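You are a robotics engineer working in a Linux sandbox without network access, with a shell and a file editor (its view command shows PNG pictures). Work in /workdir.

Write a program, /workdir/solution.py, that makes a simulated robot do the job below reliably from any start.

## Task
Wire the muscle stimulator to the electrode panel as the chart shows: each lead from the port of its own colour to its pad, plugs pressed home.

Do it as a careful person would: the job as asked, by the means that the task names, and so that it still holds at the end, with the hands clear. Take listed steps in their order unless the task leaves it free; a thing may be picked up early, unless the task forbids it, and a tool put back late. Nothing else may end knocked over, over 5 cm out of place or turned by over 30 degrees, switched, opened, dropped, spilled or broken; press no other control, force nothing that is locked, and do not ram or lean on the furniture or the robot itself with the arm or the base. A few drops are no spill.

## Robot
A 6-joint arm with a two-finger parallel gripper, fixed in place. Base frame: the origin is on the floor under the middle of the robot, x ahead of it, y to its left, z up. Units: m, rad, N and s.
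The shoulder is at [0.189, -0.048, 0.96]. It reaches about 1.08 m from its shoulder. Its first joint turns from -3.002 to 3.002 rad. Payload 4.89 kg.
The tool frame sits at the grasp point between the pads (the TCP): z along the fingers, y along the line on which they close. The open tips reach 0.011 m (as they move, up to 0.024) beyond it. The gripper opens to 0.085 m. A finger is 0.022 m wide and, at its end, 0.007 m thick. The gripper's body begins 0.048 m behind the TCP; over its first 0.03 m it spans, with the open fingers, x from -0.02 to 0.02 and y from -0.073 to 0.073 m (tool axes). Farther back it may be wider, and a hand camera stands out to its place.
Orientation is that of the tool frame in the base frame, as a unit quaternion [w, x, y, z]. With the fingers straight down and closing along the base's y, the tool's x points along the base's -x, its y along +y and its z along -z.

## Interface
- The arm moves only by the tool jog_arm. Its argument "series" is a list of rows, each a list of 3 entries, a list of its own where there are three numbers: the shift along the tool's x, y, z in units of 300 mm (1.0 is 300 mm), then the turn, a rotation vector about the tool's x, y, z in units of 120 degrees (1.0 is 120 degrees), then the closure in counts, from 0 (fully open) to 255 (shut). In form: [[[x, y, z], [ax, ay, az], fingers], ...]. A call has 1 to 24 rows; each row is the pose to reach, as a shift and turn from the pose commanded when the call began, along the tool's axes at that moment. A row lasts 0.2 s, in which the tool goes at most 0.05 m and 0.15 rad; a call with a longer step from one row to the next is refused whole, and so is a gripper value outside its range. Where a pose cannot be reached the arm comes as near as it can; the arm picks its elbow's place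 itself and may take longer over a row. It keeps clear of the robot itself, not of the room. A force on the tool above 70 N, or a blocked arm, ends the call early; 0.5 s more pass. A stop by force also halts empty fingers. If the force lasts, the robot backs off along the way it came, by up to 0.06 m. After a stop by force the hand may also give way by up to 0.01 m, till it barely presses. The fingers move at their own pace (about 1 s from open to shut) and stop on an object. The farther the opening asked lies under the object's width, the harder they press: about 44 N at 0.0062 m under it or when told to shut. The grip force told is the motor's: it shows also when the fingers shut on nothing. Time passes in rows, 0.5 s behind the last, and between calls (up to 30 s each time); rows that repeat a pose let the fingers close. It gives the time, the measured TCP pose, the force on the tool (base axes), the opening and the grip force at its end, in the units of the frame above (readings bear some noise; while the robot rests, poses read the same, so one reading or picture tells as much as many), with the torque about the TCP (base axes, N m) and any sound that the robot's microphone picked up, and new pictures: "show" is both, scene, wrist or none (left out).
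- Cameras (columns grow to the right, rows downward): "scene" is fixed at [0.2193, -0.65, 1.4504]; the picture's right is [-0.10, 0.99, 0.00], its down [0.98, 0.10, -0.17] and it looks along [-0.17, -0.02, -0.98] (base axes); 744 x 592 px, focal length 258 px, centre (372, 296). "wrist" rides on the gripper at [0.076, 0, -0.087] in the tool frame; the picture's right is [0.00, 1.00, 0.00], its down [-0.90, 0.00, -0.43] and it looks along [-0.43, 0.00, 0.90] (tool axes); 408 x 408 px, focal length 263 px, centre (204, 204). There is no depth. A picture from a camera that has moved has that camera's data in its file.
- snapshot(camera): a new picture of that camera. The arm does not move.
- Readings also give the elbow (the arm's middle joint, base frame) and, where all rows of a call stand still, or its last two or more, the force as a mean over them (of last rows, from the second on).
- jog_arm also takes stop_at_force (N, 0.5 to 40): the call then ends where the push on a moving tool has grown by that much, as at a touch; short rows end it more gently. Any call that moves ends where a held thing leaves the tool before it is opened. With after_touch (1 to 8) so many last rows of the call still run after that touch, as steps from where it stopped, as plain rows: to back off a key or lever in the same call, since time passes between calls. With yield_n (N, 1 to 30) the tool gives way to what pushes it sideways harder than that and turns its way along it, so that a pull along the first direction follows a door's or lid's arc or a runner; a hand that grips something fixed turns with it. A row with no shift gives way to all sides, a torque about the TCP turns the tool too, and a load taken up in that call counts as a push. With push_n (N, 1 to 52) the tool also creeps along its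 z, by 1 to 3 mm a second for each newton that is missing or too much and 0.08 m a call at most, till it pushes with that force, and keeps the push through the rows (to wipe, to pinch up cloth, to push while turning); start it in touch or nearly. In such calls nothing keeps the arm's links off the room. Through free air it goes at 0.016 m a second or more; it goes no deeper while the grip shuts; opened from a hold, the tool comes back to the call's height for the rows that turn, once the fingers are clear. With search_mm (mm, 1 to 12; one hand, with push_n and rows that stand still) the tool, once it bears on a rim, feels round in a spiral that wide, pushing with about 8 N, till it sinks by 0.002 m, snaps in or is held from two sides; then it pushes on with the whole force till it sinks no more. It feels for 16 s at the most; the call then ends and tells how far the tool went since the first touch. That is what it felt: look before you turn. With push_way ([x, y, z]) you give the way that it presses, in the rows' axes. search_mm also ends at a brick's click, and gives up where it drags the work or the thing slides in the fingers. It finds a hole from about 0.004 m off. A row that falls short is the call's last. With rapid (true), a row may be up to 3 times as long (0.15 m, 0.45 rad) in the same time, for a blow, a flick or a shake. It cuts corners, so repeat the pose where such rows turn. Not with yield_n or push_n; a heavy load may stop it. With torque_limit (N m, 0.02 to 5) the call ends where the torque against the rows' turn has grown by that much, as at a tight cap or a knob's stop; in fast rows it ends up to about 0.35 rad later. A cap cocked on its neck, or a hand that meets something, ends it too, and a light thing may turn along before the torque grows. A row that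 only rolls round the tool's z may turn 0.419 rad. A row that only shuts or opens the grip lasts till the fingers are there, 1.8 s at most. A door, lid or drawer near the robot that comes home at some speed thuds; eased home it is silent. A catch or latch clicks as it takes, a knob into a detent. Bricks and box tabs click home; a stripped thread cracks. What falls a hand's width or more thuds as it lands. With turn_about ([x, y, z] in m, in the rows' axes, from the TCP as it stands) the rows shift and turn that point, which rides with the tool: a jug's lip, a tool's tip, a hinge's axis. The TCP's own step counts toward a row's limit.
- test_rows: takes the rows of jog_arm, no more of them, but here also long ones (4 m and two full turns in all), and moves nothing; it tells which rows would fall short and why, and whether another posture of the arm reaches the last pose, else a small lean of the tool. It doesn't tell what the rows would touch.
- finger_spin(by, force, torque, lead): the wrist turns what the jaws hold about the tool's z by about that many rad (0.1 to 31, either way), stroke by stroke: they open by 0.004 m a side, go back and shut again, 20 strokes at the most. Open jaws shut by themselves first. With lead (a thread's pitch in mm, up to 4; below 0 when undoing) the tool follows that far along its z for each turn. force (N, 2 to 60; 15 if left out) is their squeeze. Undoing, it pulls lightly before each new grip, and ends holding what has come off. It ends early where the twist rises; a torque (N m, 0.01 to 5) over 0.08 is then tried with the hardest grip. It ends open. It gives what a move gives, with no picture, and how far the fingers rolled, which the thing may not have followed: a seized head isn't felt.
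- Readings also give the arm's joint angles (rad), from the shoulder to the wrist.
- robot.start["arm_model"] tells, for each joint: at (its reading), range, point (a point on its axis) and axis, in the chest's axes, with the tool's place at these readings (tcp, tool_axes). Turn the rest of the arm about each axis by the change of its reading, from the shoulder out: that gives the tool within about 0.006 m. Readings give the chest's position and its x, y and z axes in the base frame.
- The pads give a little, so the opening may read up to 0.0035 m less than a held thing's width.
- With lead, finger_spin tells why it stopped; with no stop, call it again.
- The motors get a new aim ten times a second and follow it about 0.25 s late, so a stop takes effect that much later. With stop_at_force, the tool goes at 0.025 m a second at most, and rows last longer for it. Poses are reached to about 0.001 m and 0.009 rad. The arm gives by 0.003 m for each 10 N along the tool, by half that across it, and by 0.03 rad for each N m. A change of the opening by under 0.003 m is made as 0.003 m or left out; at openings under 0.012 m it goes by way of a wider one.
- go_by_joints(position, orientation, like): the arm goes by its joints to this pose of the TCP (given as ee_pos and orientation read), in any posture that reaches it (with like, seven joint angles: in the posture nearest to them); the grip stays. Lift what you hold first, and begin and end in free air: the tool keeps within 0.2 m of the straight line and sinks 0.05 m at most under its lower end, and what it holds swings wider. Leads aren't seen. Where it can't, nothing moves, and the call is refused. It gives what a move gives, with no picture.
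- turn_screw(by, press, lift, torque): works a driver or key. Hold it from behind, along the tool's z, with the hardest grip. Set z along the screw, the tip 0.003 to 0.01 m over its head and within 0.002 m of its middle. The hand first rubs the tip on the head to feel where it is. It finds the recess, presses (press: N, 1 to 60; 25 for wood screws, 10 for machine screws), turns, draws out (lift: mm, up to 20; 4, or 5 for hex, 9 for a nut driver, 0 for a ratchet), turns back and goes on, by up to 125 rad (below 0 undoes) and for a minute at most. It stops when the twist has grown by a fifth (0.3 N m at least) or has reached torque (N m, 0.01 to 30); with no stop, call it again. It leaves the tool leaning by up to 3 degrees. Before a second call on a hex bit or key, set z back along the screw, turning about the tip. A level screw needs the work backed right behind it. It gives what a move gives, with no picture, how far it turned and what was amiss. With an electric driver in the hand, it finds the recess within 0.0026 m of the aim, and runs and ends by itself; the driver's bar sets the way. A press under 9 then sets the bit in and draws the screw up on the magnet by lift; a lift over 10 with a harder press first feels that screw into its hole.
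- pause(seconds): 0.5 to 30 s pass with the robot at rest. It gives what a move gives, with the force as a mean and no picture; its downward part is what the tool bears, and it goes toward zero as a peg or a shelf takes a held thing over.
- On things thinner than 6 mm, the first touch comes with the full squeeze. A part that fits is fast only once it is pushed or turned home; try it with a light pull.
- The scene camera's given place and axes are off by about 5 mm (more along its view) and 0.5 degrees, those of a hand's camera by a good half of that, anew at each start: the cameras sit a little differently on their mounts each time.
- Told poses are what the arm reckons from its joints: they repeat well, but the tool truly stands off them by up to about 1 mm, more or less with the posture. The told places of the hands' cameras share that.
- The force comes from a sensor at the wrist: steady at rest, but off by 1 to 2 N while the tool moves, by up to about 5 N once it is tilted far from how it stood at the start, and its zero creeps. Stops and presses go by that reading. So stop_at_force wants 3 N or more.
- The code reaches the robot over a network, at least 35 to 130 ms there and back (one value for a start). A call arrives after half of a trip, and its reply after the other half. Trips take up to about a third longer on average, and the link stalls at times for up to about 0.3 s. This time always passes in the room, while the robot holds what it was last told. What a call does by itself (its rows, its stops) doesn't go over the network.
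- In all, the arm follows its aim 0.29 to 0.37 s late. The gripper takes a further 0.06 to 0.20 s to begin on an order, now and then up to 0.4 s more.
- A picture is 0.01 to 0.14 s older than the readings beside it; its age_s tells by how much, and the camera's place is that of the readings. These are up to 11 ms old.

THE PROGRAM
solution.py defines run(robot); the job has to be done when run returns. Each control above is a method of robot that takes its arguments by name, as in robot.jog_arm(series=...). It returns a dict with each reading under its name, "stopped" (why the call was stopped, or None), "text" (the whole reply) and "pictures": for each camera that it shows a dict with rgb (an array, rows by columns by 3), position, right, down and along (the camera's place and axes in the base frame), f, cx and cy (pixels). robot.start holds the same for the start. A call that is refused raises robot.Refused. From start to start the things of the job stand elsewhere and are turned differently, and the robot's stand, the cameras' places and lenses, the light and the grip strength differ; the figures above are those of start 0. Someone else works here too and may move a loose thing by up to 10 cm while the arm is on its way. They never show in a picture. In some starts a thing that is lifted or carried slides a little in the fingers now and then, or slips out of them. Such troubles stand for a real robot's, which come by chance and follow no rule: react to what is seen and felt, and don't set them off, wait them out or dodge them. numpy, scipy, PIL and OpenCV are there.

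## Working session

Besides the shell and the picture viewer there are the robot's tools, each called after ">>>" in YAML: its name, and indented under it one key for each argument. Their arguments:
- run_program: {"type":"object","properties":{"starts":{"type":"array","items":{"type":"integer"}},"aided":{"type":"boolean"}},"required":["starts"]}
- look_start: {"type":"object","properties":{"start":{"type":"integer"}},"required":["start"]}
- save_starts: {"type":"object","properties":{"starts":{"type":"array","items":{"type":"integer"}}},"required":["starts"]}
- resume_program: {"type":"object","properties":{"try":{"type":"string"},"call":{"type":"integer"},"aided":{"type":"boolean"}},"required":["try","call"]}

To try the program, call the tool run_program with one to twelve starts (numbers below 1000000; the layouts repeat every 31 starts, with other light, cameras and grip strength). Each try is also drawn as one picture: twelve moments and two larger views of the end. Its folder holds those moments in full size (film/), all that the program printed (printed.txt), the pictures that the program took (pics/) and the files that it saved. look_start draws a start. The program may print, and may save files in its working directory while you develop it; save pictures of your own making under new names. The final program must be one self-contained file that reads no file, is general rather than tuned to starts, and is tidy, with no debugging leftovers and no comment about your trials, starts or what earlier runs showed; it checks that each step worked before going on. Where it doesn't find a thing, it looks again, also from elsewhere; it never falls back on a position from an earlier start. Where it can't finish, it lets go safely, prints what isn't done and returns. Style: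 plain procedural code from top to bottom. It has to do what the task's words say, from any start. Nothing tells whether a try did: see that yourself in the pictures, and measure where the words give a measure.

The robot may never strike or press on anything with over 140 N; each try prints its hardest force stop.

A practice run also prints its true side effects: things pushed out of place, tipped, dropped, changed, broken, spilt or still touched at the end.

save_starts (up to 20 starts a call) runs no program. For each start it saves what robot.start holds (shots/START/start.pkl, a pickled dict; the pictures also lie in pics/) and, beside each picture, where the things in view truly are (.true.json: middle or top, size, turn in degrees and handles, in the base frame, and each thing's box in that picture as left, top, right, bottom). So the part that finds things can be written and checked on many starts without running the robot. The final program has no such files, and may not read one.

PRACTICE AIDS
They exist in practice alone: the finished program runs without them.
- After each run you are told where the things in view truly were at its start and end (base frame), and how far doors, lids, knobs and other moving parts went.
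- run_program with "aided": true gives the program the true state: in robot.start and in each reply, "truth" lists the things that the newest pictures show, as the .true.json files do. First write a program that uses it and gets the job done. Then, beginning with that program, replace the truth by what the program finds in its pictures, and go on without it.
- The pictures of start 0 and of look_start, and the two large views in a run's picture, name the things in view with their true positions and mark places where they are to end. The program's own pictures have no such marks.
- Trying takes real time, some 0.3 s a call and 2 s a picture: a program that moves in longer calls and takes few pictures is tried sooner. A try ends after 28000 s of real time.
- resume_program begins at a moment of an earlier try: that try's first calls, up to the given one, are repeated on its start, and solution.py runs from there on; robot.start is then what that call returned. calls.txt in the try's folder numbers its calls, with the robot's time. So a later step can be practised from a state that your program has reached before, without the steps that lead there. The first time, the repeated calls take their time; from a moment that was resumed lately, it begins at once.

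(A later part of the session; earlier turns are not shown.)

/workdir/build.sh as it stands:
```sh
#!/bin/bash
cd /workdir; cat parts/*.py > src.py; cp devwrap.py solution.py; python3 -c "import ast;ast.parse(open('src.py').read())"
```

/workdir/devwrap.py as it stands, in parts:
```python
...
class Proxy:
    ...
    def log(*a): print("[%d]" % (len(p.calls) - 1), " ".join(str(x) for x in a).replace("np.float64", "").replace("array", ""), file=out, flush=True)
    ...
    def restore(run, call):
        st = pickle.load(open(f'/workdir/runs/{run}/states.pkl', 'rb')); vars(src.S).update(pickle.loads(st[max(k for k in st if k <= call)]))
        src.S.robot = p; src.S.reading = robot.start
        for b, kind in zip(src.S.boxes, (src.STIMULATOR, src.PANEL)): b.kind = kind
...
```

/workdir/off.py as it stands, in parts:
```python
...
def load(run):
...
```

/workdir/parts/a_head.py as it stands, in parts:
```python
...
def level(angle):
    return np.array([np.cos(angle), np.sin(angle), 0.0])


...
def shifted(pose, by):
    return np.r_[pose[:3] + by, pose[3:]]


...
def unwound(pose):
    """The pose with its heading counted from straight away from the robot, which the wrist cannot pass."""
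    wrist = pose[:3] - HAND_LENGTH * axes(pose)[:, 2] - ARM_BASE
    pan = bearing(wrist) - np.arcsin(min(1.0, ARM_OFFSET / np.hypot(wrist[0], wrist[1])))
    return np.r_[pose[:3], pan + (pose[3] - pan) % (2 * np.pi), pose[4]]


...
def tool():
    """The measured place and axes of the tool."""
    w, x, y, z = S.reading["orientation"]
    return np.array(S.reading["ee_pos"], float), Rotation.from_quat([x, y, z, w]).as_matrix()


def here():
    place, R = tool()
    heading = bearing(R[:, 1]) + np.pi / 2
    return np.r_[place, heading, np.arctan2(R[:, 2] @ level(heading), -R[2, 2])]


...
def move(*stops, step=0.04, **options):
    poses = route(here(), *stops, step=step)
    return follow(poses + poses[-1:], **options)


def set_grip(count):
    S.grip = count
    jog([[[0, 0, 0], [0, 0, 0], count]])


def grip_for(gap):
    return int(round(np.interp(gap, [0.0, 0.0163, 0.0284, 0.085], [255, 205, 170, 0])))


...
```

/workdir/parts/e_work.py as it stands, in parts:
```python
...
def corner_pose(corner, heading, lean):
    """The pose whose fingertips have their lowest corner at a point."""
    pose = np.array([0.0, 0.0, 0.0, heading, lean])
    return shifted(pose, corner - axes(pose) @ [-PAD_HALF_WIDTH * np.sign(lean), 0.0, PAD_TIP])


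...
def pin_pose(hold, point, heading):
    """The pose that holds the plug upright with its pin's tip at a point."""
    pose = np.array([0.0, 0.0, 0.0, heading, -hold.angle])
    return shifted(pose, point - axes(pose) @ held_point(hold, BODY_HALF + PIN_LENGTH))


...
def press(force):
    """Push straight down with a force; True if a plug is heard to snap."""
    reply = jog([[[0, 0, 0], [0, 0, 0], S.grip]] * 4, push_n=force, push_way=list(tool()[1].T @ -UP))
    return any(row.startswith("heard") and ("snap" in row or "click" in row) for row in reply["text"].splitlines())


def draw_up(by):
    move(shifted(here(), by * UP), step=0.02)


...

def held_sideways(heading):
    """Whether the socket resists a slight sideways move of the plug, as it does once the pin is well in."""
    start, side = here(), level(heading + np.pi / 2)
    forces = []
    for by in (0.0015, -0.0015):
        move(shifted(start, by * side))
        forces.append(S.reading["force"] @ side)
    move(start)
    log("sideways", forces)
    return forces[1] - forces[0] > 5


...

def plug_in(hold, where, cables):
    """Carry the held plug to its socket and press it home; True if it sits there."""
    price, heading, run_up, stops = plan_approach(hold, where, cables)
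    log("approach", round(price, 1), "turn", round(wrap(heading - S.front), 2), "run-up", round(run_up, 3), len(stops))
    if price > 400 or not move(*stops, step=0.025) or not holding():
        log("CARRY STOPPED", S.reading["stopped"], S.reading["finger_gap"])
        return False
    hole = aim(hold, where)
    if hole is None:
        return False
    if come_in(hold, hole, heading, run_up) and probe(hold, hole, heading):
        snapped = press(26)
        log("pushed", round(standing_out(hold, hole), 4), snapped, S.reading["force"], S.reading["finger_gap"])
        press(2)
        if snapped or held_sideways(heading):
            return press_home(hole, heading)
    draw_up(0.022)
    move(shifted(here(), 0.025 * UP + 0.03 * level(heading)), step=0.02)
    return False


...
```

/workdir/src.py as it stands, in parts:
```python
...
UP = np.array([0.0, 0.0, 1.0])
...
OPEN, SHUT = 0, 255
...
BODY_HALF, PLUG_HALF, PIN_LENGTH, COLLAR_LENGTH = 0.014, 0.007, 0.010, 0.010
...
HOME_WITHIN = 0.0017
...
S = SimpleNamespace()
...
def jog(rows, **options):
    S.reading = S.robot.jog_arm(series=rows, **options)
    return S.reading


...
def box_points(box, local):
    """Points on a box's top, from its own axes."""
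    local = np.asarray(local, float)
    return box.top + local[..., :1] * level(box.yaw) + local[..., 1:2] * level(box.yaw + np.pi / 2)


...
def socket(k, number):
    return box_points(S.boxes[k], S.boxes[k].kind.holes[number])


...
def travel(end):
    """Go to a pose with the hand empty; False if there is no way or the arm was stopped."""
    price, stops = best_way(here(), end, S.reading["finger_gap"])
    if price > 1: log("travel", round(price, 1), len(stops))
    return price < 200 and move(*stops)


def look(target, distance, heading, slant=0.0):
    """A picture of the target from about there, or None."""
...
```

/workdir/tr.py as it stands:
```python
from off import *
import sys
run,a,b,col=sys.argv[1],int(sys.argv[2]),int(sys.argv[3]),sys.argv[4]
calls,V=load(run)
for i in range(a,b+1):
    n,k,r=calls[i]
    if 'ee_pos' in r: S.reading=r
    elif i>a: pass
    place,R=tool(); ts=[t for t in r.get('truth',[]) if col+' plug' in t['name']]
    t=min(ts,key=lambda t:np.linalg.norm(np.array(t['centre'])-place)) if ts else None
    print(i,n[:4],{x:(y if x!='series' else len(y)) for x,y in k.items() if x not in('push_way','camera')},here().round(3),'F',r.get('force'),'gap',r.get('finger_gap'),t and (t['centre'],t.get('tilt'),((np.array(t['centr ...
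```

```bash
cd /workdir && python3 - <<'E'
p='parts/e_work.py'; s=open(p).read()
a=s.index('def held_sideways('); b=s.index('def plug_in(')
s=s[:a]+'''def held_sideways():
    """Whether the socket keeps the plug from following a slight sideways move, as it does once the pin is well in."""
    start = here()[:3]
    jog([[[0, 0.003 / 0.3, 0], [0, 0, 0], S.grip]] * 2)
    followed = np.linalg.norm(here()[:3] - start)
    log("sideways", round(followed, 4), S.reading["force"])
    jog([[[0, -0.003 / 0.3, 0], [0, 0, 0], S.grip]] * 2)
    return followed < 0.002


def press_shoulders(hole, heading, lean):
    """Press a standing plug down with the fingertips on its top, then feel how far it stands out of its socket."""
    top = corner_pose(hole + 2 * BODY_HALF * UP, heading, lean)
    move(shifted(top, 0.009 * UP), step=0.02)
    set_grip(grip_for(0.0092))
    snapped = press(30)
    log("loaded", round(here()[2] - top[2], 4), snapped, S.reading["force"], S.reading["finger_gap"])
    press(2)
    draw_up(0.004)
    move(shifted(here(), -0.012 * UP), stop_at_force=5)
    out = here()[2] - top[2]
    log("home", round(out, 4), S.reading["force"])
    set_grip(grip_for(0.022))
    return out


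def comb(hole, heading, lean, way):
    """Draw the open fingertips past a standing plug's foot, to take out a lead that is caught under it."""
    start = corner_pose(hole - way * 0.011 * level(heading), heading, lean)
    move(shifted(start, 0.012 * UP), step=0.02)
    move(shifted(start, -0.003 * UP), stop_at_force=4)
    felt = here()[2] - start[2]
    log("COMB", way, round(felt, 4), S.reading["force"])
    start[2] += min(felt, 0.003) + 0.0013
    move(start, shifted(start, way * 0.027 * level(heading)), stop_at_force=12)
    return felt


def back_off(heading):
    pose = here()
    move(shifted(pose, 0.004 * UP), shifted(pose, 0.03 * level(heading) + 0.01 * UP),
         shifted(pose, 0.1 * level(heading) + 0.02 * UP), step=0.025)


def press_home(hole, heading):
    """Let go of a plug that stands in its socket and press it home; how far it stands out in the end."""
    side, lean = level(heading + np.pi / 2), here()[4]
    hole = hole + (here()[:3] - hole) @ side * side
    set_grip(grip_for(0.022))
    out = press_shoulders(hole, heading, lean)
    for way in (-1, 1, -1, 1):
        if out < HOME_WITHIN:
            break
        felt = comb(hole, heading, lean, way)
        out = press_shoulders(hole, heading, lean) - (felt if abs(felt) < 0.002 else 0.0)
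    return out


'''+s[b:]
s=s.replace('''        if snapped or held_sideways(heading):
            return press_home(hole, heading)
''','''        if snapped or held_sideways():
            out = press_home(hole, heading)
            back_off(heading)
            return -0.004 < out < HOME_WITHIN
''')
open(p,'w').write(s)
E
./build.sh
cat > exp_on.py <<'E'
restore('013_start10', 373)
S.grip = SHUT
where=(1,3); heading=here()[3]
press(2)
log('side', held_sideways())
log('RESULT', press_home(socket(*where), heading))
hold=SimpleNamespace(middle=np.array([-0.003, 0.0, 0.024]), angle=np.pi / 4)
move(pin_pose(hold, socket(*where) - PIN_LENGTH * UP, heading), stop_at_force=8)
set_grip(SHUT)
for i in range(8):
    jog([[list(tool()[1].T@UP*0.002/0.3),[0,0,0],SHUT]]*2); log('pull', here(), S.reading['force'], S.reading['finger_gap'], S.reading['stopped'])
press(10)
log('side on flat or in', held_sideways())
press(26); press(2)
log('RESULT', press_home(socket(*where), heading))
back_off(heading)
set_grip(SHUT)
p=corner_pose(box_points(S.boxes[1],[0.03,-0.0625-0.02])-0.015*UP, heading, -0.5)
travel(shifted(p,0.08*UP)); move(p)
move(shifted(p,-0.035*level(heading)), stop_at_force=20); log('pushbox', here()-unwound(p), S.reading['force'], S.reading['stopped'])
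move(shifted(p,0.1*UP))
set_grip(OPEN)
look(S.boxes[1].top, 0.25, S.front, 0.6)
E
```

```text
(no output)
```

>>> resume_program:
  try: "013_start10"
  call: 373
  aided: true

```text
start 10: the program ran to its end; ended at 687 s after 53 calls; force stops 0; side effects: none; picture: runs/015_start10/film.png
truly, at the start (base frame, m): blue lead middle [0.544, -0.285, 0.743]; blue plug middle [0.776, -0.284, 0.747], turned -158.0 degrees; blue plug middle [0.313, -0.285, 0.747], turned 159.0 degrees; yellow lead middle [0.683, -0.328, 0.743]; yellow plug middle [0.914, -0.325, 0.747], turned 161.0 degrees; yellow plug middle [0.451, -0.332, 0.747], turned 179.0 degrees; green lead middle [0.611, -0.359, 0.743]; green plug middle [0.843, -0.361, 0.747], turned -150.0 degrees; green plug middle [0.379, -0.358, 0.747], turned 167.0 degrees; orange lead middle [0.677, -0.436, 0.744]; orange plug middle [0.902, -0.488, 0.747], turned 172.0 degrees; orange plug middle [0.449, -0.402, 0.747], turned 160.0 degrees; red lead middle [0.601, -0.413, 0.743]; red plug middle [0.819, -0.426, 0.747], turned -158.0 degrees; red plug middle [0.382, -0.427, 0.747], turned -133.0 degrees; back electrode panel middle [0.453, -0.526, 0.756], turned 176.0 degrees
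truly, at the end (base frame, m): blue lead middle [0.523, -0.543, 0.85]; blue plug middle [0.693, -0.504, 0.799], turned -93.0 degrees; blue plug middle [0.369, -0.5, 0.786], turned 88.0 degrees; yellow lead middle [0.636, -0.605, 0.861]; yellow plug middle [0.737, -0.507, 0.799], turned -92.0 degrees; yellow plug middle [0.53, -0.571, 0.788], turned 100.0 degrees; green lead middle [0.667, -0.512, 0.825]; green plug middle [0.533, -0.509, 0.786], turned 87.0 degrees; orange lead middle [0.535, -0.527, 0.804]; orange plug middle [0.649, -0.5, 0.8], turned -92.0 degrees; orange plug middle [0.366, -0.562, 0.786], turned -91.0 degrees; red lead middle [0.613, -0.563, 0.853]; red plug middle [0.78, -0.511, 0.799], turned -93.0 degrees; red plug middle [0.449, -0.536, 0.786], turned 78.0 degrees; back electrode panel middle [0.454, -0.536, 0.756], turned 177.0 degrees; wiring chart middle [0.602, -0.731, 0.873], turned 177.0 degrees
```

```bash
cd /workdir && cat runs/015_start10/log.txt; python3 tr.py 015_start10 20 40 green | cut -c1-200
```

```text
[2] sideways 0.0004 [-9.0, 2.6, 6.0]
[3] side True
[7] loaded -0.0003 False [-5.0, 4.1, 23.9] 0.0204
[10] home 0.0027 [-0.1, -1.1, -0.4]
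[13] COMB -1 0.0001 [-0.4, -1.0, 0.2]
[17] loaded -0.0006 False [-2.2, -3.5, 22.5] 0.0104
[20] home 0.0001 [0.4, -1.6, 0.1]
[21] RESULT 0.0
[24] pull [ 0.5339 -0.4829  0.8012  1.5277 -0.7868] [-1.1, -0.6, -3.7] 0.014 None
[25] pull [ 0.5343 -0.4838  0.8018  1.5282 -0.7854] [-1.3, -1.5, -8.8] 0.014 None
[26] pull [ 0.5342 -0.4834  0.8038  1.5282 -0.7854] [-0.2, -1.8, -9.1] 0.014 None
[27] pull [ 0.5342 -0.4836  0.8095  1.528  -0.7948] [0.3, -3.3, 1.2] 0.014 None
[28] pull [ 0.5341 -0.4834  0.8095  1.5275 -0.7925] [0.3, -4.0, -0.7] 0.0136 None
[29] pull [ 0.5341 -0.4831  0.8126  1.5275 -0.7899] [-0.1, -1.1, -1.1] 0.0136 None
[30] pull [ 0.5343 -0.4833  0.8147  1.5275 -0.7899] [-0.1, -1.4, -1.3] 0.0136 None
[31] pull [ 0.534  -0.4834  0.8168  1.5275 -0.7899] [-0.7, -1.2, -1.4] 0.0136 None
[33] sideways 0.0008 [-8.3, -0.3, 7.9]
[34] side on flat or in True
[40] loaded -0.0019 False [-5.2, -1.1, 24.2] 0.0209
[43] home -0.002 [0.3, 0.5, -6.1]
[44] RESULT -0.002029689078751007
[49] pushbox [-0.0003 -0.0057 -0.0002 -0.0077 -0.0002] [-0.5, -0.2, 0.1] stopped in row 1: the force on the tool changed by as much as was asked; the commanded pose now lies on the row's line, as far along as the tool got
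[51] travel 1.8 3
[53] real time 151 cpu 1
20 jog_ {'series': 2, 'stop_at_force': 5} [ 0.534 -0.494  0.825  1.527 -0.782] F [0.4, -1.6, 0.1] gap 0.0097 ([0.532, -0.501, 0.786], 1, array([22., -1., 33.])) [] stopped in row 2: the force on the t
21 jog_ {'series': 1} [ 0.534 -0.494  0.825  1.527 -0.782] F [0.0, -1.3, -0.8] gap 0.0216 ([0.532, -0.501, 0.786], 1, array([22., -1., 33.])) [] 
22 jog_ {'series': 2, 'stop_at_force': 8} [ 0.534 -0.483  0.801  1.528 -0.792] F [-0.6, -1.3, -0.3] gap 0.0216 ([0.532, -0.501, 0.786], 1, array([-2., -2., 23.])) [] 
23 jog_ {'series': 1} [ 0.534 -0.483  0.801  1.526 -0.79 ] F [-2.2, -0.7, -0.1] gap 0.014 ([0.533, -0.501, 0.786], 1, array([-2., -0., 24.])) [] 
24 jog_ {'series': 2} [ 0.534 -0.483  0.801  1.528 -0.787] F [-1.1, -0.6, -3.7] gap 0.014 ([0.533, -0.501, 0.786], 1, array([-2., -0., 24.])) [] 
25 jog_ {'series': 2} [ 0.534 -0.484  0.802  1.528 -0.785] F [-1.3, -1.5, -8.8] gap 0.014 ([0.533, -0.502, 0.787], 1, array([-2., -1., 23.])) [] 
26 jog_ {'series': 2} [ 0.534 -0.483  0.804  1.528 -0.785] F [-0.2, -1.8, -9.1] gap 0.014 ([0.533, -0.502, 0.789], 1, array([-3., -0., 24.])) [] 
27 jog_ {'series': 2} [ 0.534 -0.484  0.81   1.528 -0.795] F [0.3, -3.3, 1.2] gap 0.014 ([0.533, -0.502, 0.795], 1, array([-3., -0., 23.])) ['heard: pop'] 
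28 jog_ {'series': 2} [ 0.534 -0.483  0.81   1.528 -0.792] F [0.3, -4.0, -0.7] gap 0.0136 ([0.533, -0.502, 0.795], 0, array([-3., -0., 23.])) [] 
29 jog_ {'series': 2} [ 0.534 -0.483  0.813  1.527 -0.79 ] F [-0.1, -1.1, -1.1] gap 0.0136 ([0.533, -0.502, 0.798], 0, array([-3., -0., 24.])) [] 
30 jog_ {'series': 2} [ 0.534 -0.483  0.815  1.527 -0.79 ] F [-0.1, -1.4, -1.3] gap 0.0136 ([0.533, -0.502, 0.8], 0, array([-3., -1., 24.])) [] 
31 jog_ {'series': 2} [ 0.534 -0.483  0.817  1.527 -0.79 ] F [-0.7, -1.2, -1.4] gap 0.0136 ([0.533, -0.502, 0.802], 0, array([-3., -0., 24.])) [] 
32 jog_ {'series': 4, 'push_n': 10} [ 0.534 -0.483  0.806  1.526 -0.796] F [-1.0, 0.1, 7.4] gap 0.0136 ([0.533, -0.502, 0.792], 1, array([-3., -0., 23.])) [] 
33 jog_ {'series': 2} [ 0.535 -0.483  0.806  1.521 -0.798] F [-8.3, -0.3, 7.9] gap 0.0136 ([0.533, -0.502, 0.792], 1, array([-3., -1., 23.])) [] 
34 jog_ {'series': 2} [ 0.534 -0.483  0.806  1.524 -0.796] F [-2.4, 0.3, 7.6] gap 0.0136 ([0.533, -0.502, 0.792], 1, array([-3., -1., 23.])) [] 
35 jog_ {'series': 4, 'push_n': 26} [ 0.534 -0.483  0.8    1.524 -0.81 ] F [-2.3, -1.7, 22.0] gap 0.0136 ([0.533, -0.502, 0.786], 0, array([-3., -0., 23.])) ['heard: snap'] 
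36 jog_ {'series': 4, 'push_n': 2} [ 0.534 -0.484  0.801  1.524 -0.795] F [-2.2, -3.6, 2.0] gap 0.0136 ([0.533, -0.502, 0.786], 0, array([-2., -0., 23.])) [] 
37 jog_ {'series': 1} [ 0.534 -0.484  0.8    1.524 -0.797] F [-0.4, -1.2, -0.3] gap 0.0228 ([0.533, -0.502, 0.786], 0, array([-2., -0., 23.])) [] 
38 jog_ {'series': 3} [ 0.534 -0.492  0.833  1.523 -0.789] F [0.0, -1.0, -1.0] gap 0.0228 ([0.533, -0.502, 0.786], 0, array([26., -1., 40.])) [] 
39 jog_ {'series': 1} [ 0.534 -0.492  0.833  1.523 -0.789] F [-0.1, -1.1, -1.3] gap 0.0092 ([0.533, -0.502, 0.786], 0, array([27., -1., 40.])) [] 
40 jog_ {'series': 4, 'push_n': 30} [ 0.533 -0.493  0.822  1.524 -0.805] F [-5.2, -1.1, 24.2] gap 0.0209 ([0.533, -0.502, 0.786], 0, array([20., -0., 32.])) [] 
```

```bash
cd /workdir && python3 tr.py 015_start10 5 11 green | cut -c1-300;  python3 tr.py 015_start10 39 46 green | cut -c1-300; python3 - <<'E'
import pickle
calls=pickle.load(open('/workdir/runs/015_start10/calls.pkl','rb'))
for i in (7,8,40,41,42,43): print(i,{k:calls[i][2].get(k) for k in ('ee_pos','force','moment','finger_gap','grip_force')}); print(calls[i][2]['text'].split('chest axes')[1][70:])
E
```

```text
5 jog_ {'series': 3} [ 0.534 -0.494  0.83   1.527 -0.782] F [-0.1, -0.9, -1.1] gap 0.0224 ([0.533, -0.501, 0.79], 0, array([23., -1., 34.])) [] 
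6 jog_ {'series': 1} [ 0.534 -0.494  0.83   1.527 -0.782] F [-0.1, -1.2, -1.4] gap 0.0092 ([0.533, -0.501, 0.79], 0, array([23., -1., 34.])) [] 
7 jog_ {'series': 4, 'push_n': 30} [ 0.533 -0.492  0.824  1.523 -0.794] F [-5.0, 4.1, 23.9] gap 0.0204 ([0.529, -0.501, 0.788], 10, array([20., -4., 32.])) [] 
8 jog_ {'series': 4, 'push_n': 2} [ 0.533 -0.494  0.827  1.526 -0.781] F [-1.1, -0.9, 3.6] gap 0.0104 ([0.532, -0.501, 0.789], 2, array([22., -1., 32.])) [] 
9 jog_ {'series': 2} [ 0.534 -0.494  0.828  1.527 -0.782] F [-0.9, -1.1, -1.1] gap 0.0099 ([0.532, -0.501, 0.789], 2, array([22., -1., 33.])) [] stopped in row 2: the held thing left the tool; th
10 jog_ {'series': 2, 'stop_at_force': 5} [ 0.533 -0.494  0.827  1.527 -0.782] F [-0.1, -1.1, -0.4] gap 0.0097 ([0.532, -0.501, 0.789], 2, array([22., -1., 32.])) [] stopped in row 1: the force on the tool changed by
11 jog_ {'series': 1} [ 0.533 -0.494  0.827  1.53  -0.782] F [-0.3, -1.4, -0.5] gap 0.022 ([0.532, -0.501, 0.789], 2, array([22., -1., 32.])) [] 
39 jog_ {'series': 1} [ 0.534 -0.492  0.833  1.523 -0.789] F [-0.1, -1.1, -1.3] gap 0.0092 ([0.533, -0.502, 0.786], 0, array([27., -1., 40.])) [] 
40 jog_ {'series': 4, 'push_n': 30} [ 0.533 -0.493  0.822  1.524 -0.805] F [-5.2, -1.1, 24.2] gap 0.0209 ([0.533, -0.502, 0.786], 0, array([20., -0., 32.])) [] 
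41 jog_ {'series': 4, 'push_n': 2} [ 0.534 -0.492  0.823  1.527 -0.782] F [-0.3, -0.8, -0.7] gap 0.0136 ([0.533, -0.502, 0.786], 0, array([19., -0., 33.])) [] 
42 jog_ {'series': 2} [ 0.534 -0.493  0.824  1.526 -0.781] F [-0.2, -0.7, -9.2] gap 0.0136 ([0.533, -0.502, 0.788], 1, array([19., -0., 32.])) [] 
43 jog_ {'series': 2, 'stop_at_force': 5} [ 0.534 -0.493  0.822  1.527 -0.781] F [0.3, 0.5, -6.1] gap 0.0136 ([0.533, -0.503, 0.786], 1, array([19., -1., 33.])) [] stopped in row 2: the force on the tool changed by
44 jog_ {'series': 1} [ 0.534 -0.494  0.823  1.526 -0.778] F [-0.6, -0.4, -0.6] gap 0.0216 ([0.533, -0.503, 0.786], 1, array([19., -0., 33.])) [] 
45 jog_ {'series': 7} [ 0.539 -0.393  0.844  1.527 -0.788] F [-0.4, -1.2, -0.7] gap 0.0216 ([0.533, -0.503, 0.786], 1, array([-37.,  -1., 118.])) [] 
46 jog_ {'series': 1} [ 0.538 -0.394  0.844  1.526 -0.789] F [-0.1, -1.1, -0.8] gap 0.0 ([0.533, -0.503, 0.786], 1, array([-36.,  -1., 118.])) [] 
7 {'ee_pos': [0.5334, -0.4925, 0.8243], 'force': [-5.0, 4.1, 23.9], 'moment': [0.03, 0.32, -0.06], 'finger_gap': 0.0204, 'grip_force': 3.8}

8 {'ee_pos': [0.5331, -0.4938, 0.8274], 'force': [-1.1, -0.9, 3.6], 'moment': [0.01, 0.04, 0.01], 'finger_gap': 0.0104, 'grip_force': 9.1}

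40 {'ee_pos': [0.5334, -0.493, 0.8225], 'force': [-5.2, -1.1, 24.2], 'moment': [-0.08, 0.24, -0.04], 'finger_gap': 0.0209, 'grip_force': 3.2}

41 {'ee_pos': [0.5336, -0.4925, 0.8226], 'force': [-0.3, -0.8, -0.7], 'moment': [0.04, -0.05, 0.03], 'finger_gap': 0.0136, 'grip_force': 16.3}

42 {'ee_pos': [0.5337, -0.4932, 0.8241], 'force': [-0.2, -0.7, -9.2], 'moment': [0.12, -0.04, 0.02], 'finger_gap': 0.0136, 'grip_force': 16.4}

43 {'ee_pos': [0.5339, -0.4934, 0.8224], 'force': [0.3, 0.5, -6.1], 'moment': [0.12, -0.1, 0.05], 'finger_gap': 0.0136, 'grip_force': 16.5}
opped in row 2: the force on the tool changed by as much as was asked; the commanded pose now lies on the row's line, as far along as the tool got
```

```bash
cd /workdir && python3 - <<'E'
p='parts/e_work.py'; s=open(p).read()
a=s.index('def press_shoulders('); b=s.index('def comb(')
s=s[:a]+'''def press_shoulders(hole, heading, lean):
    """Press a standing plug down with the fingertips on its top, braced on its collar; how far it then stands out."""
    top = corner_pose(hole + 2 * BODY_HALF * UP, heading, lean)
    move(shifted(top, 0.009 * UP), step=0.02)
    set_grip(grip_for(0.0095))
    move(shifted(top, -0.005 * UP), stop_at_force=5)
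    log("touch", round(here()[2] - top[2], 4), S.reading["finger_gap"])
    if here()[2] > top[2] - 0.004:
        set_grip(SHUT)
        log("collar", S.reading["finger_gap"], S.reading["force"])
        snapped = press(32)
        log("loaded", round(here()[2] - top[2], 4), snapped, S.reading["force"], S.reading["finger_gap"])
        press(4)
    out = here()[2] - top[2]
    log("home", round(out, 4), S.reading["force"], S.reading["finger_gap"])
    set_grip(grip_for(0.022))
    return out


'''+s[b:]
open(p,'w').write(s)
E
./build.sh
cat > exp_on.py <<'E'
restore('013_start10', 373)
S.grip = SHUT
where=(1,3); heading=here()[3]
press(2)
log('RESULT', press_home(socket(*where), heading))
hold=SimpleNamespace(middle=np.array([-0.003, 0.0, 0.024]), angle=np.pi / 4)
for rep in range(2):
    move(pin_pose(hold, socket(*where) - PIN_LENGTH * UP, heading), stop_at_force=8)
    set_grip(SHUT)
    draw_up(0.012)
    press(12 if rep else 6); press(2)
    log('RESULT', press_home(socket(*where), heading))
back_off(heading)
set_grip(OPEN)
look(S.boxes[1].top, 0.25, S.front, 0.6)
E
```

```text
(no output)
```

>>> resume_program:
  try: "013_start10"
  call: 373
  aided: true

```text
start 10: the program ran to its end; ended at 674 s after 43 calls; force stops 0; side effects: none; picture: runs/016_start10/film.png
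truly, at the start (base frame, m): blue lead middle [0.544, -0.285, 0.743]; blue plug middle [0.776, -0.284, 0.747], turned -158.0 degrees; blue plug middle [0.313, -0.285, 0.747], turned 159.0 degrees; yellow lead middle [0.683, -0.328, 0.743]; yellow plug middle [0.914, -0.325, 0.747], turned 161.0 degrees; yellow plug middle [0.451, -0.332, 0.747], turned 179.0 degrees; green lead middle [0.611, -0.359, 0.743]; green plug middle [0.843, -0.361, 0.747], turned -150.0 degrees; green plug middle [0.379, -0.358, 0.747], turned 167.0 degrees; orange lead middle [0.677, -0.436, 0.744]; orange plug middle [0.902, -0.488, 0.747], turned 172.0 degrees; orange plug middle [0.449, -0.402, 0.747], turned 160.0 degrees; red lead middle [0.601, -0.413, 0.743]; red plug middle [0.819, -0.426, 0.747], turned -158.0 degrees; red plug middle [0.382, -0.427, 0.747], turned -133.0 degrees; back electrode panel middle [0.453, -0.526, 0.756], turned 176.0 degrees
truly, at the end (base frame, m): blue lead middle [0.522, -0.538, 0.85]; blue plug middle [0.693, -0.504, 0.799], turned -93.0 degrees; blue plug middle [0.37, -0.489, 0.786], turned 87.0 degrees; yellow lead middle [0.634, -0.602, 0.861]; yellow plug middle [0.737, -0.507, 0.799], turned -92.0 degrees; yellow plug middle [0.528, -0.564, 0.788], turned 98.0 degrees; green lead middle [0.648, -0.522, 0.828]; green plug middle [0.51, -0.501, 0.779], turned 157.0 degrees; orange lead middle [0.535, -0.523, 0.801]; orange plug middle [0.649, -0.5, 0.8], turned -92.0 degrees; orange plug middle [0.365, -0.551, 0.786], turned -92.0 degrees; red lead middle [0.612, -0.559, 0.853]; red plug middle [0.78, -0.511, 0.799], turned -93.0 degrees; red plug middle [0.449, -0.527, 0.786], turned 77.0 degrees; back electrode panel middle [0.454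, -0.527, 0.756], turned 175.0 degrees; wiring chart middle [0.602, -0.731, 0.873], turned 177.0 degrees
```

```bash
cd /workdir && cat runs/016_start10/log.txt; python3 tr.py 016_start10 1 48 green | cut -c1-200 | grep -v "{'series': 1}"
```

```text
[5] touch 0.0032 0.0092
[6] collar 0.0071 [-0.2, -1.0, -0.2]
[7] loaded 0.0015 False [-1.8, 1.5, 26.5] 0.0071
[8] home 0.0031 [-1.5, 0.0, 6.3] 0.0071
[11] COMB -1 0.0001 [-0.5, -1.1, 0.4]
[15] touch 0.0025 0.0099
[16] collar 0.0071 [-0.4, -1.8, -0.6]
[17] loaded -0.0 False [-2.5, -3.4, 26.9] 0.0071
[18] home 0.0002 [-0.3, -3.5, 5.0] 0.0071
[19] RESULT 9.999999999998899e-05
[28] touch -0.0048 0.0092
[28] home -0.0048 [-0.6, -0.8, -0.2] 0.0092
[29] RESULT -0.004763067905313556
[38] touch -0.0042 0.0099
[38] home -0.0042 [-0.4, -1.2, -0.2] 0.0099
[39] RESULT -0.004188684058931136
[41] travel 1.9 3
[43] real time 104 cpu 1
1 jog_ {'series': 4, 'push_n': 2} [ 0.534 -0.481  0.803  1.525 -0.784] F [-3.3, 1.0, 5.0] gap 0.0136 ([0.533, -0.501, 0.79], 0, array([-5., -0., 24.])) [] 
3 jog_ {'series': 3} [ 0.534 -0.494  0.83   1.525 -0.784] F [0.2, -1.2, -1.4] gap 0.0224 ([0.533, -0.501, 0.79], 0, array([24., -0., 34.])) [] 
5 jog_ {'series': 2, 'stop_at_force': 5} [ 0.534 -0.494  0.828  1.524 -0.782] F [0.0, -1.3, -0.9] gap 0.0092 ([0.533, -0.501, 0.788], 1, array([23., -0., 33.])) [] stopped in row 2: the force on the t
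7 jog_ {'series': 4, 'push_n': 32} [ 0.534 -0.493  0.826  1.523 -0.799] F [-1.8, 1.5, 26.5] gap 0.0071 ([0.533, -0.5, 0.788], 4, array([22., -1., 31.])) [] 
8 jog_ {'series': 4, 'push_n': 4} [ 0.534 -0.494  0.828  1.524 -0.785] F [-1.5, 0.0, 6.3] gap 0.0071 ([0.533, -0.5, 0.789], 3, array([23., -1., 31.])) [] 
10 jog_ {'series': 3} [ 0.534 -0.482  0.805  1.525 -0.784] F [0.1, -1.2, -0.5] gap 0.022 ([0.532, -0.5, 0.789], 3, array([-2., -1., 24.])) [] 
11 jog_ {'series': 2, 'stop_at_force': 4} [ 0.534 -0.482  0.797  1.525 -0.788] F [-0.5, -1.1, 0.4] gap 0.022 ([0.532, -0.5, 0.789], 3, array([-8., -1., 18.])) [] stopped in row 2: the force on the too
12 jog_ {'series': 3, 'stop_at_force': 12} [ 0.533 -0.509  0.798  1.524 -0.78 ] F [0.0, 0.0, 0.3] gap 0.022 ([0.532, -0.5, 0.789], 3, array([12., -1., -0.])) [] 
13 jog_ {'series': 3} [ 0.533 -0.493  0.834  1.526 -0.782] F [0.2, -1.0, -1.0] gap 0.022 ([0.532, -0.5, 0.789], 3, array([27., -1., 37.])) [] 
15 jog_ {'series': 2, 'stop_at_force': 5} [ 0.533 -0.494  0.827  1.526 -0.782] F [0.1, -1.5, -0.6] gap 0.0099 ([0.532, -0.5, 0.788], 3, array([23., -1., 32.])) [] stopped in row 2: the force on the to
17 jog_ {'series': 4, 'push_n': 32} [ 0.533 -0.495  0.824  1.52  -0.805] F [-2.5, -3.4, 26.9] gap 0.0071 ([0.533, -0.501, 0.786], 0, array([24., -0., 31.])) [] 
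18 jog_ {'series': 4, 'push_n': 4} [ 0.533 -0.495  0.825  1.524 -0.79 ] F [-0.3, -3.5, 5.0] gap 0.0071 ([0.533, -0.501, 0.786], 0, array([24.,  0., 31.])) [] 
20 jog_ {'series': 2, 'stop_at_force': 8} [ 0.534 -0.482  0.798  1.525 -0.78 ] F [0.0, -1.2, -0.5] gap 0.022 ([0.532, -0.501, 0.786], 0, array([-5., -2., 22.])) [] 
22 jog_ {'series': 2} [ 0.535 -0.48   0.812  1.525 -0.78 ] F [-0.2, -1.3, -0.9] gap 0.0136 ([0.534, -0.5, 0.8], 0, array([-5.,  0., 23.])) ['heard: pop'] 
23 jog_ {'series': 4, 'push_n': 6} [ 0.535 -0.48   0.813  1.525 -0.78 ] F [-0.3, -1.4, -1.1] gap 0.0136 ([0.534, -0.5, 0.801], 0, array([-6., -0., 22.])) [] 
24 jog_ {'series': 4, 'push_n': 2} [ 0.535 -0.48   0.816  1.525 -0.78 ] F [-0.2, -1.3, -0.9] gap 0.0136 ([0.534, -0.5, 0.805], 0, array([-6., -0., 22.])) [] 
26 jog_ {'series': 3} [ 0.534 -0.493  0.833  1.525 -0.78 ] F [-0.1, -0.8, -1.0] gap 0.0224 ([0.515, -0.502, 0.779], 90, array([ 31., -19.,  45.])) [] 
28 jog_ {'series': 2, 'stop_at_force': 5} [ 0.535 -0.493  0.82   1.525 -0.78 ] F [-0.6, -0.8, -0.2] gap 0.0092 ([0.515, -0.502, 0.779], 90, array([ 22., -19.,  36.])) [] 
30 jog_ {'series': 2, 'stop_at_force': 8} [ 0.535 -0.487  0.81   1.524 -0.789] F [-0.7, -1.1, 0.3] gap 0.022 ([0.515, -0.502, 0.779], 90, array([ 11., -20.,  33.])) [] stopped in row 2: the force on t
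32 jog_ {'series': 2} [ 0.535 -0.488  0.822  1.524 -0.789] F [-0.5, -1.5, -1.0] gap 0.0 ([0.515, -0.502, 0.779], 90, array([ 20., -20.,  41.])) [] 
33 jog_ {'series': 4, 'push_n': 12} [ 0.536 -0.488  0.802  1.524 -0.789] F [-0.2, -1.1, 1.0] gap 0.0 ([0.515, -0.502, 0.779], 90, array([  6., -20.,  27.])) [] 
34 jog_ {'series': 4, 'push_n': 2} [ 0.536 -0.487  0.802  1.524 -0.789] F [-0.2, -1.4, 2.0] gap 0.0 ([0.515, -0.502, 0.779], 90, array([  6., -20.,  28.])) [] 
36 jog_ {'series': 3} [ 0.534 -0.494  0.83   1.525 -0.782] F [-0.4, -1.0, -0.8] gap 0.022 ([0.51, -0.501, 0.779], 90, array([ 30., -24.,  42.])) [] 
38 jog_ {'series': 2, 'stop_at_force': 5} [ 0.536 -0.492  0.82   1.524 -0.79 ] F [-0.4, -1.2, -0.2] gap 0.0099 ([0.51, -0.501, 0.779], 90, array([ 22., -25.,  36.])) [] 
40 jog_ {'series': 7} [ 0.54  -0.393  0.84   1.525 -0.793] F [-0.2, -1.4, -0.8] gap 0.022 ([0.51, -0.501, 0.779], 90, array([-34., -25., 121.])) [] 
42 jog_ {'series': 12} [ 0.457 -0.489  0.925  1.535 -0.373] F [-0.1, 0.3, 0.1] gap 0.0853 ([0.51, -0.501, 0.779], 90, array([ 44.,  54., 139.])) [] 
43 snap {} [ 0.457 -0.489  0.925  1.535 -0.373] F None gap None ([0.51, -0.501, 0.779], 90, array([ 44.,  54., 139.])) [] Traceback (most recent call last):
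  File "/workdir/tr.py", line 6, in <module>
    n,k,r=calls[i]
          ~~~~~^^^
IndexError: list index out of range
```

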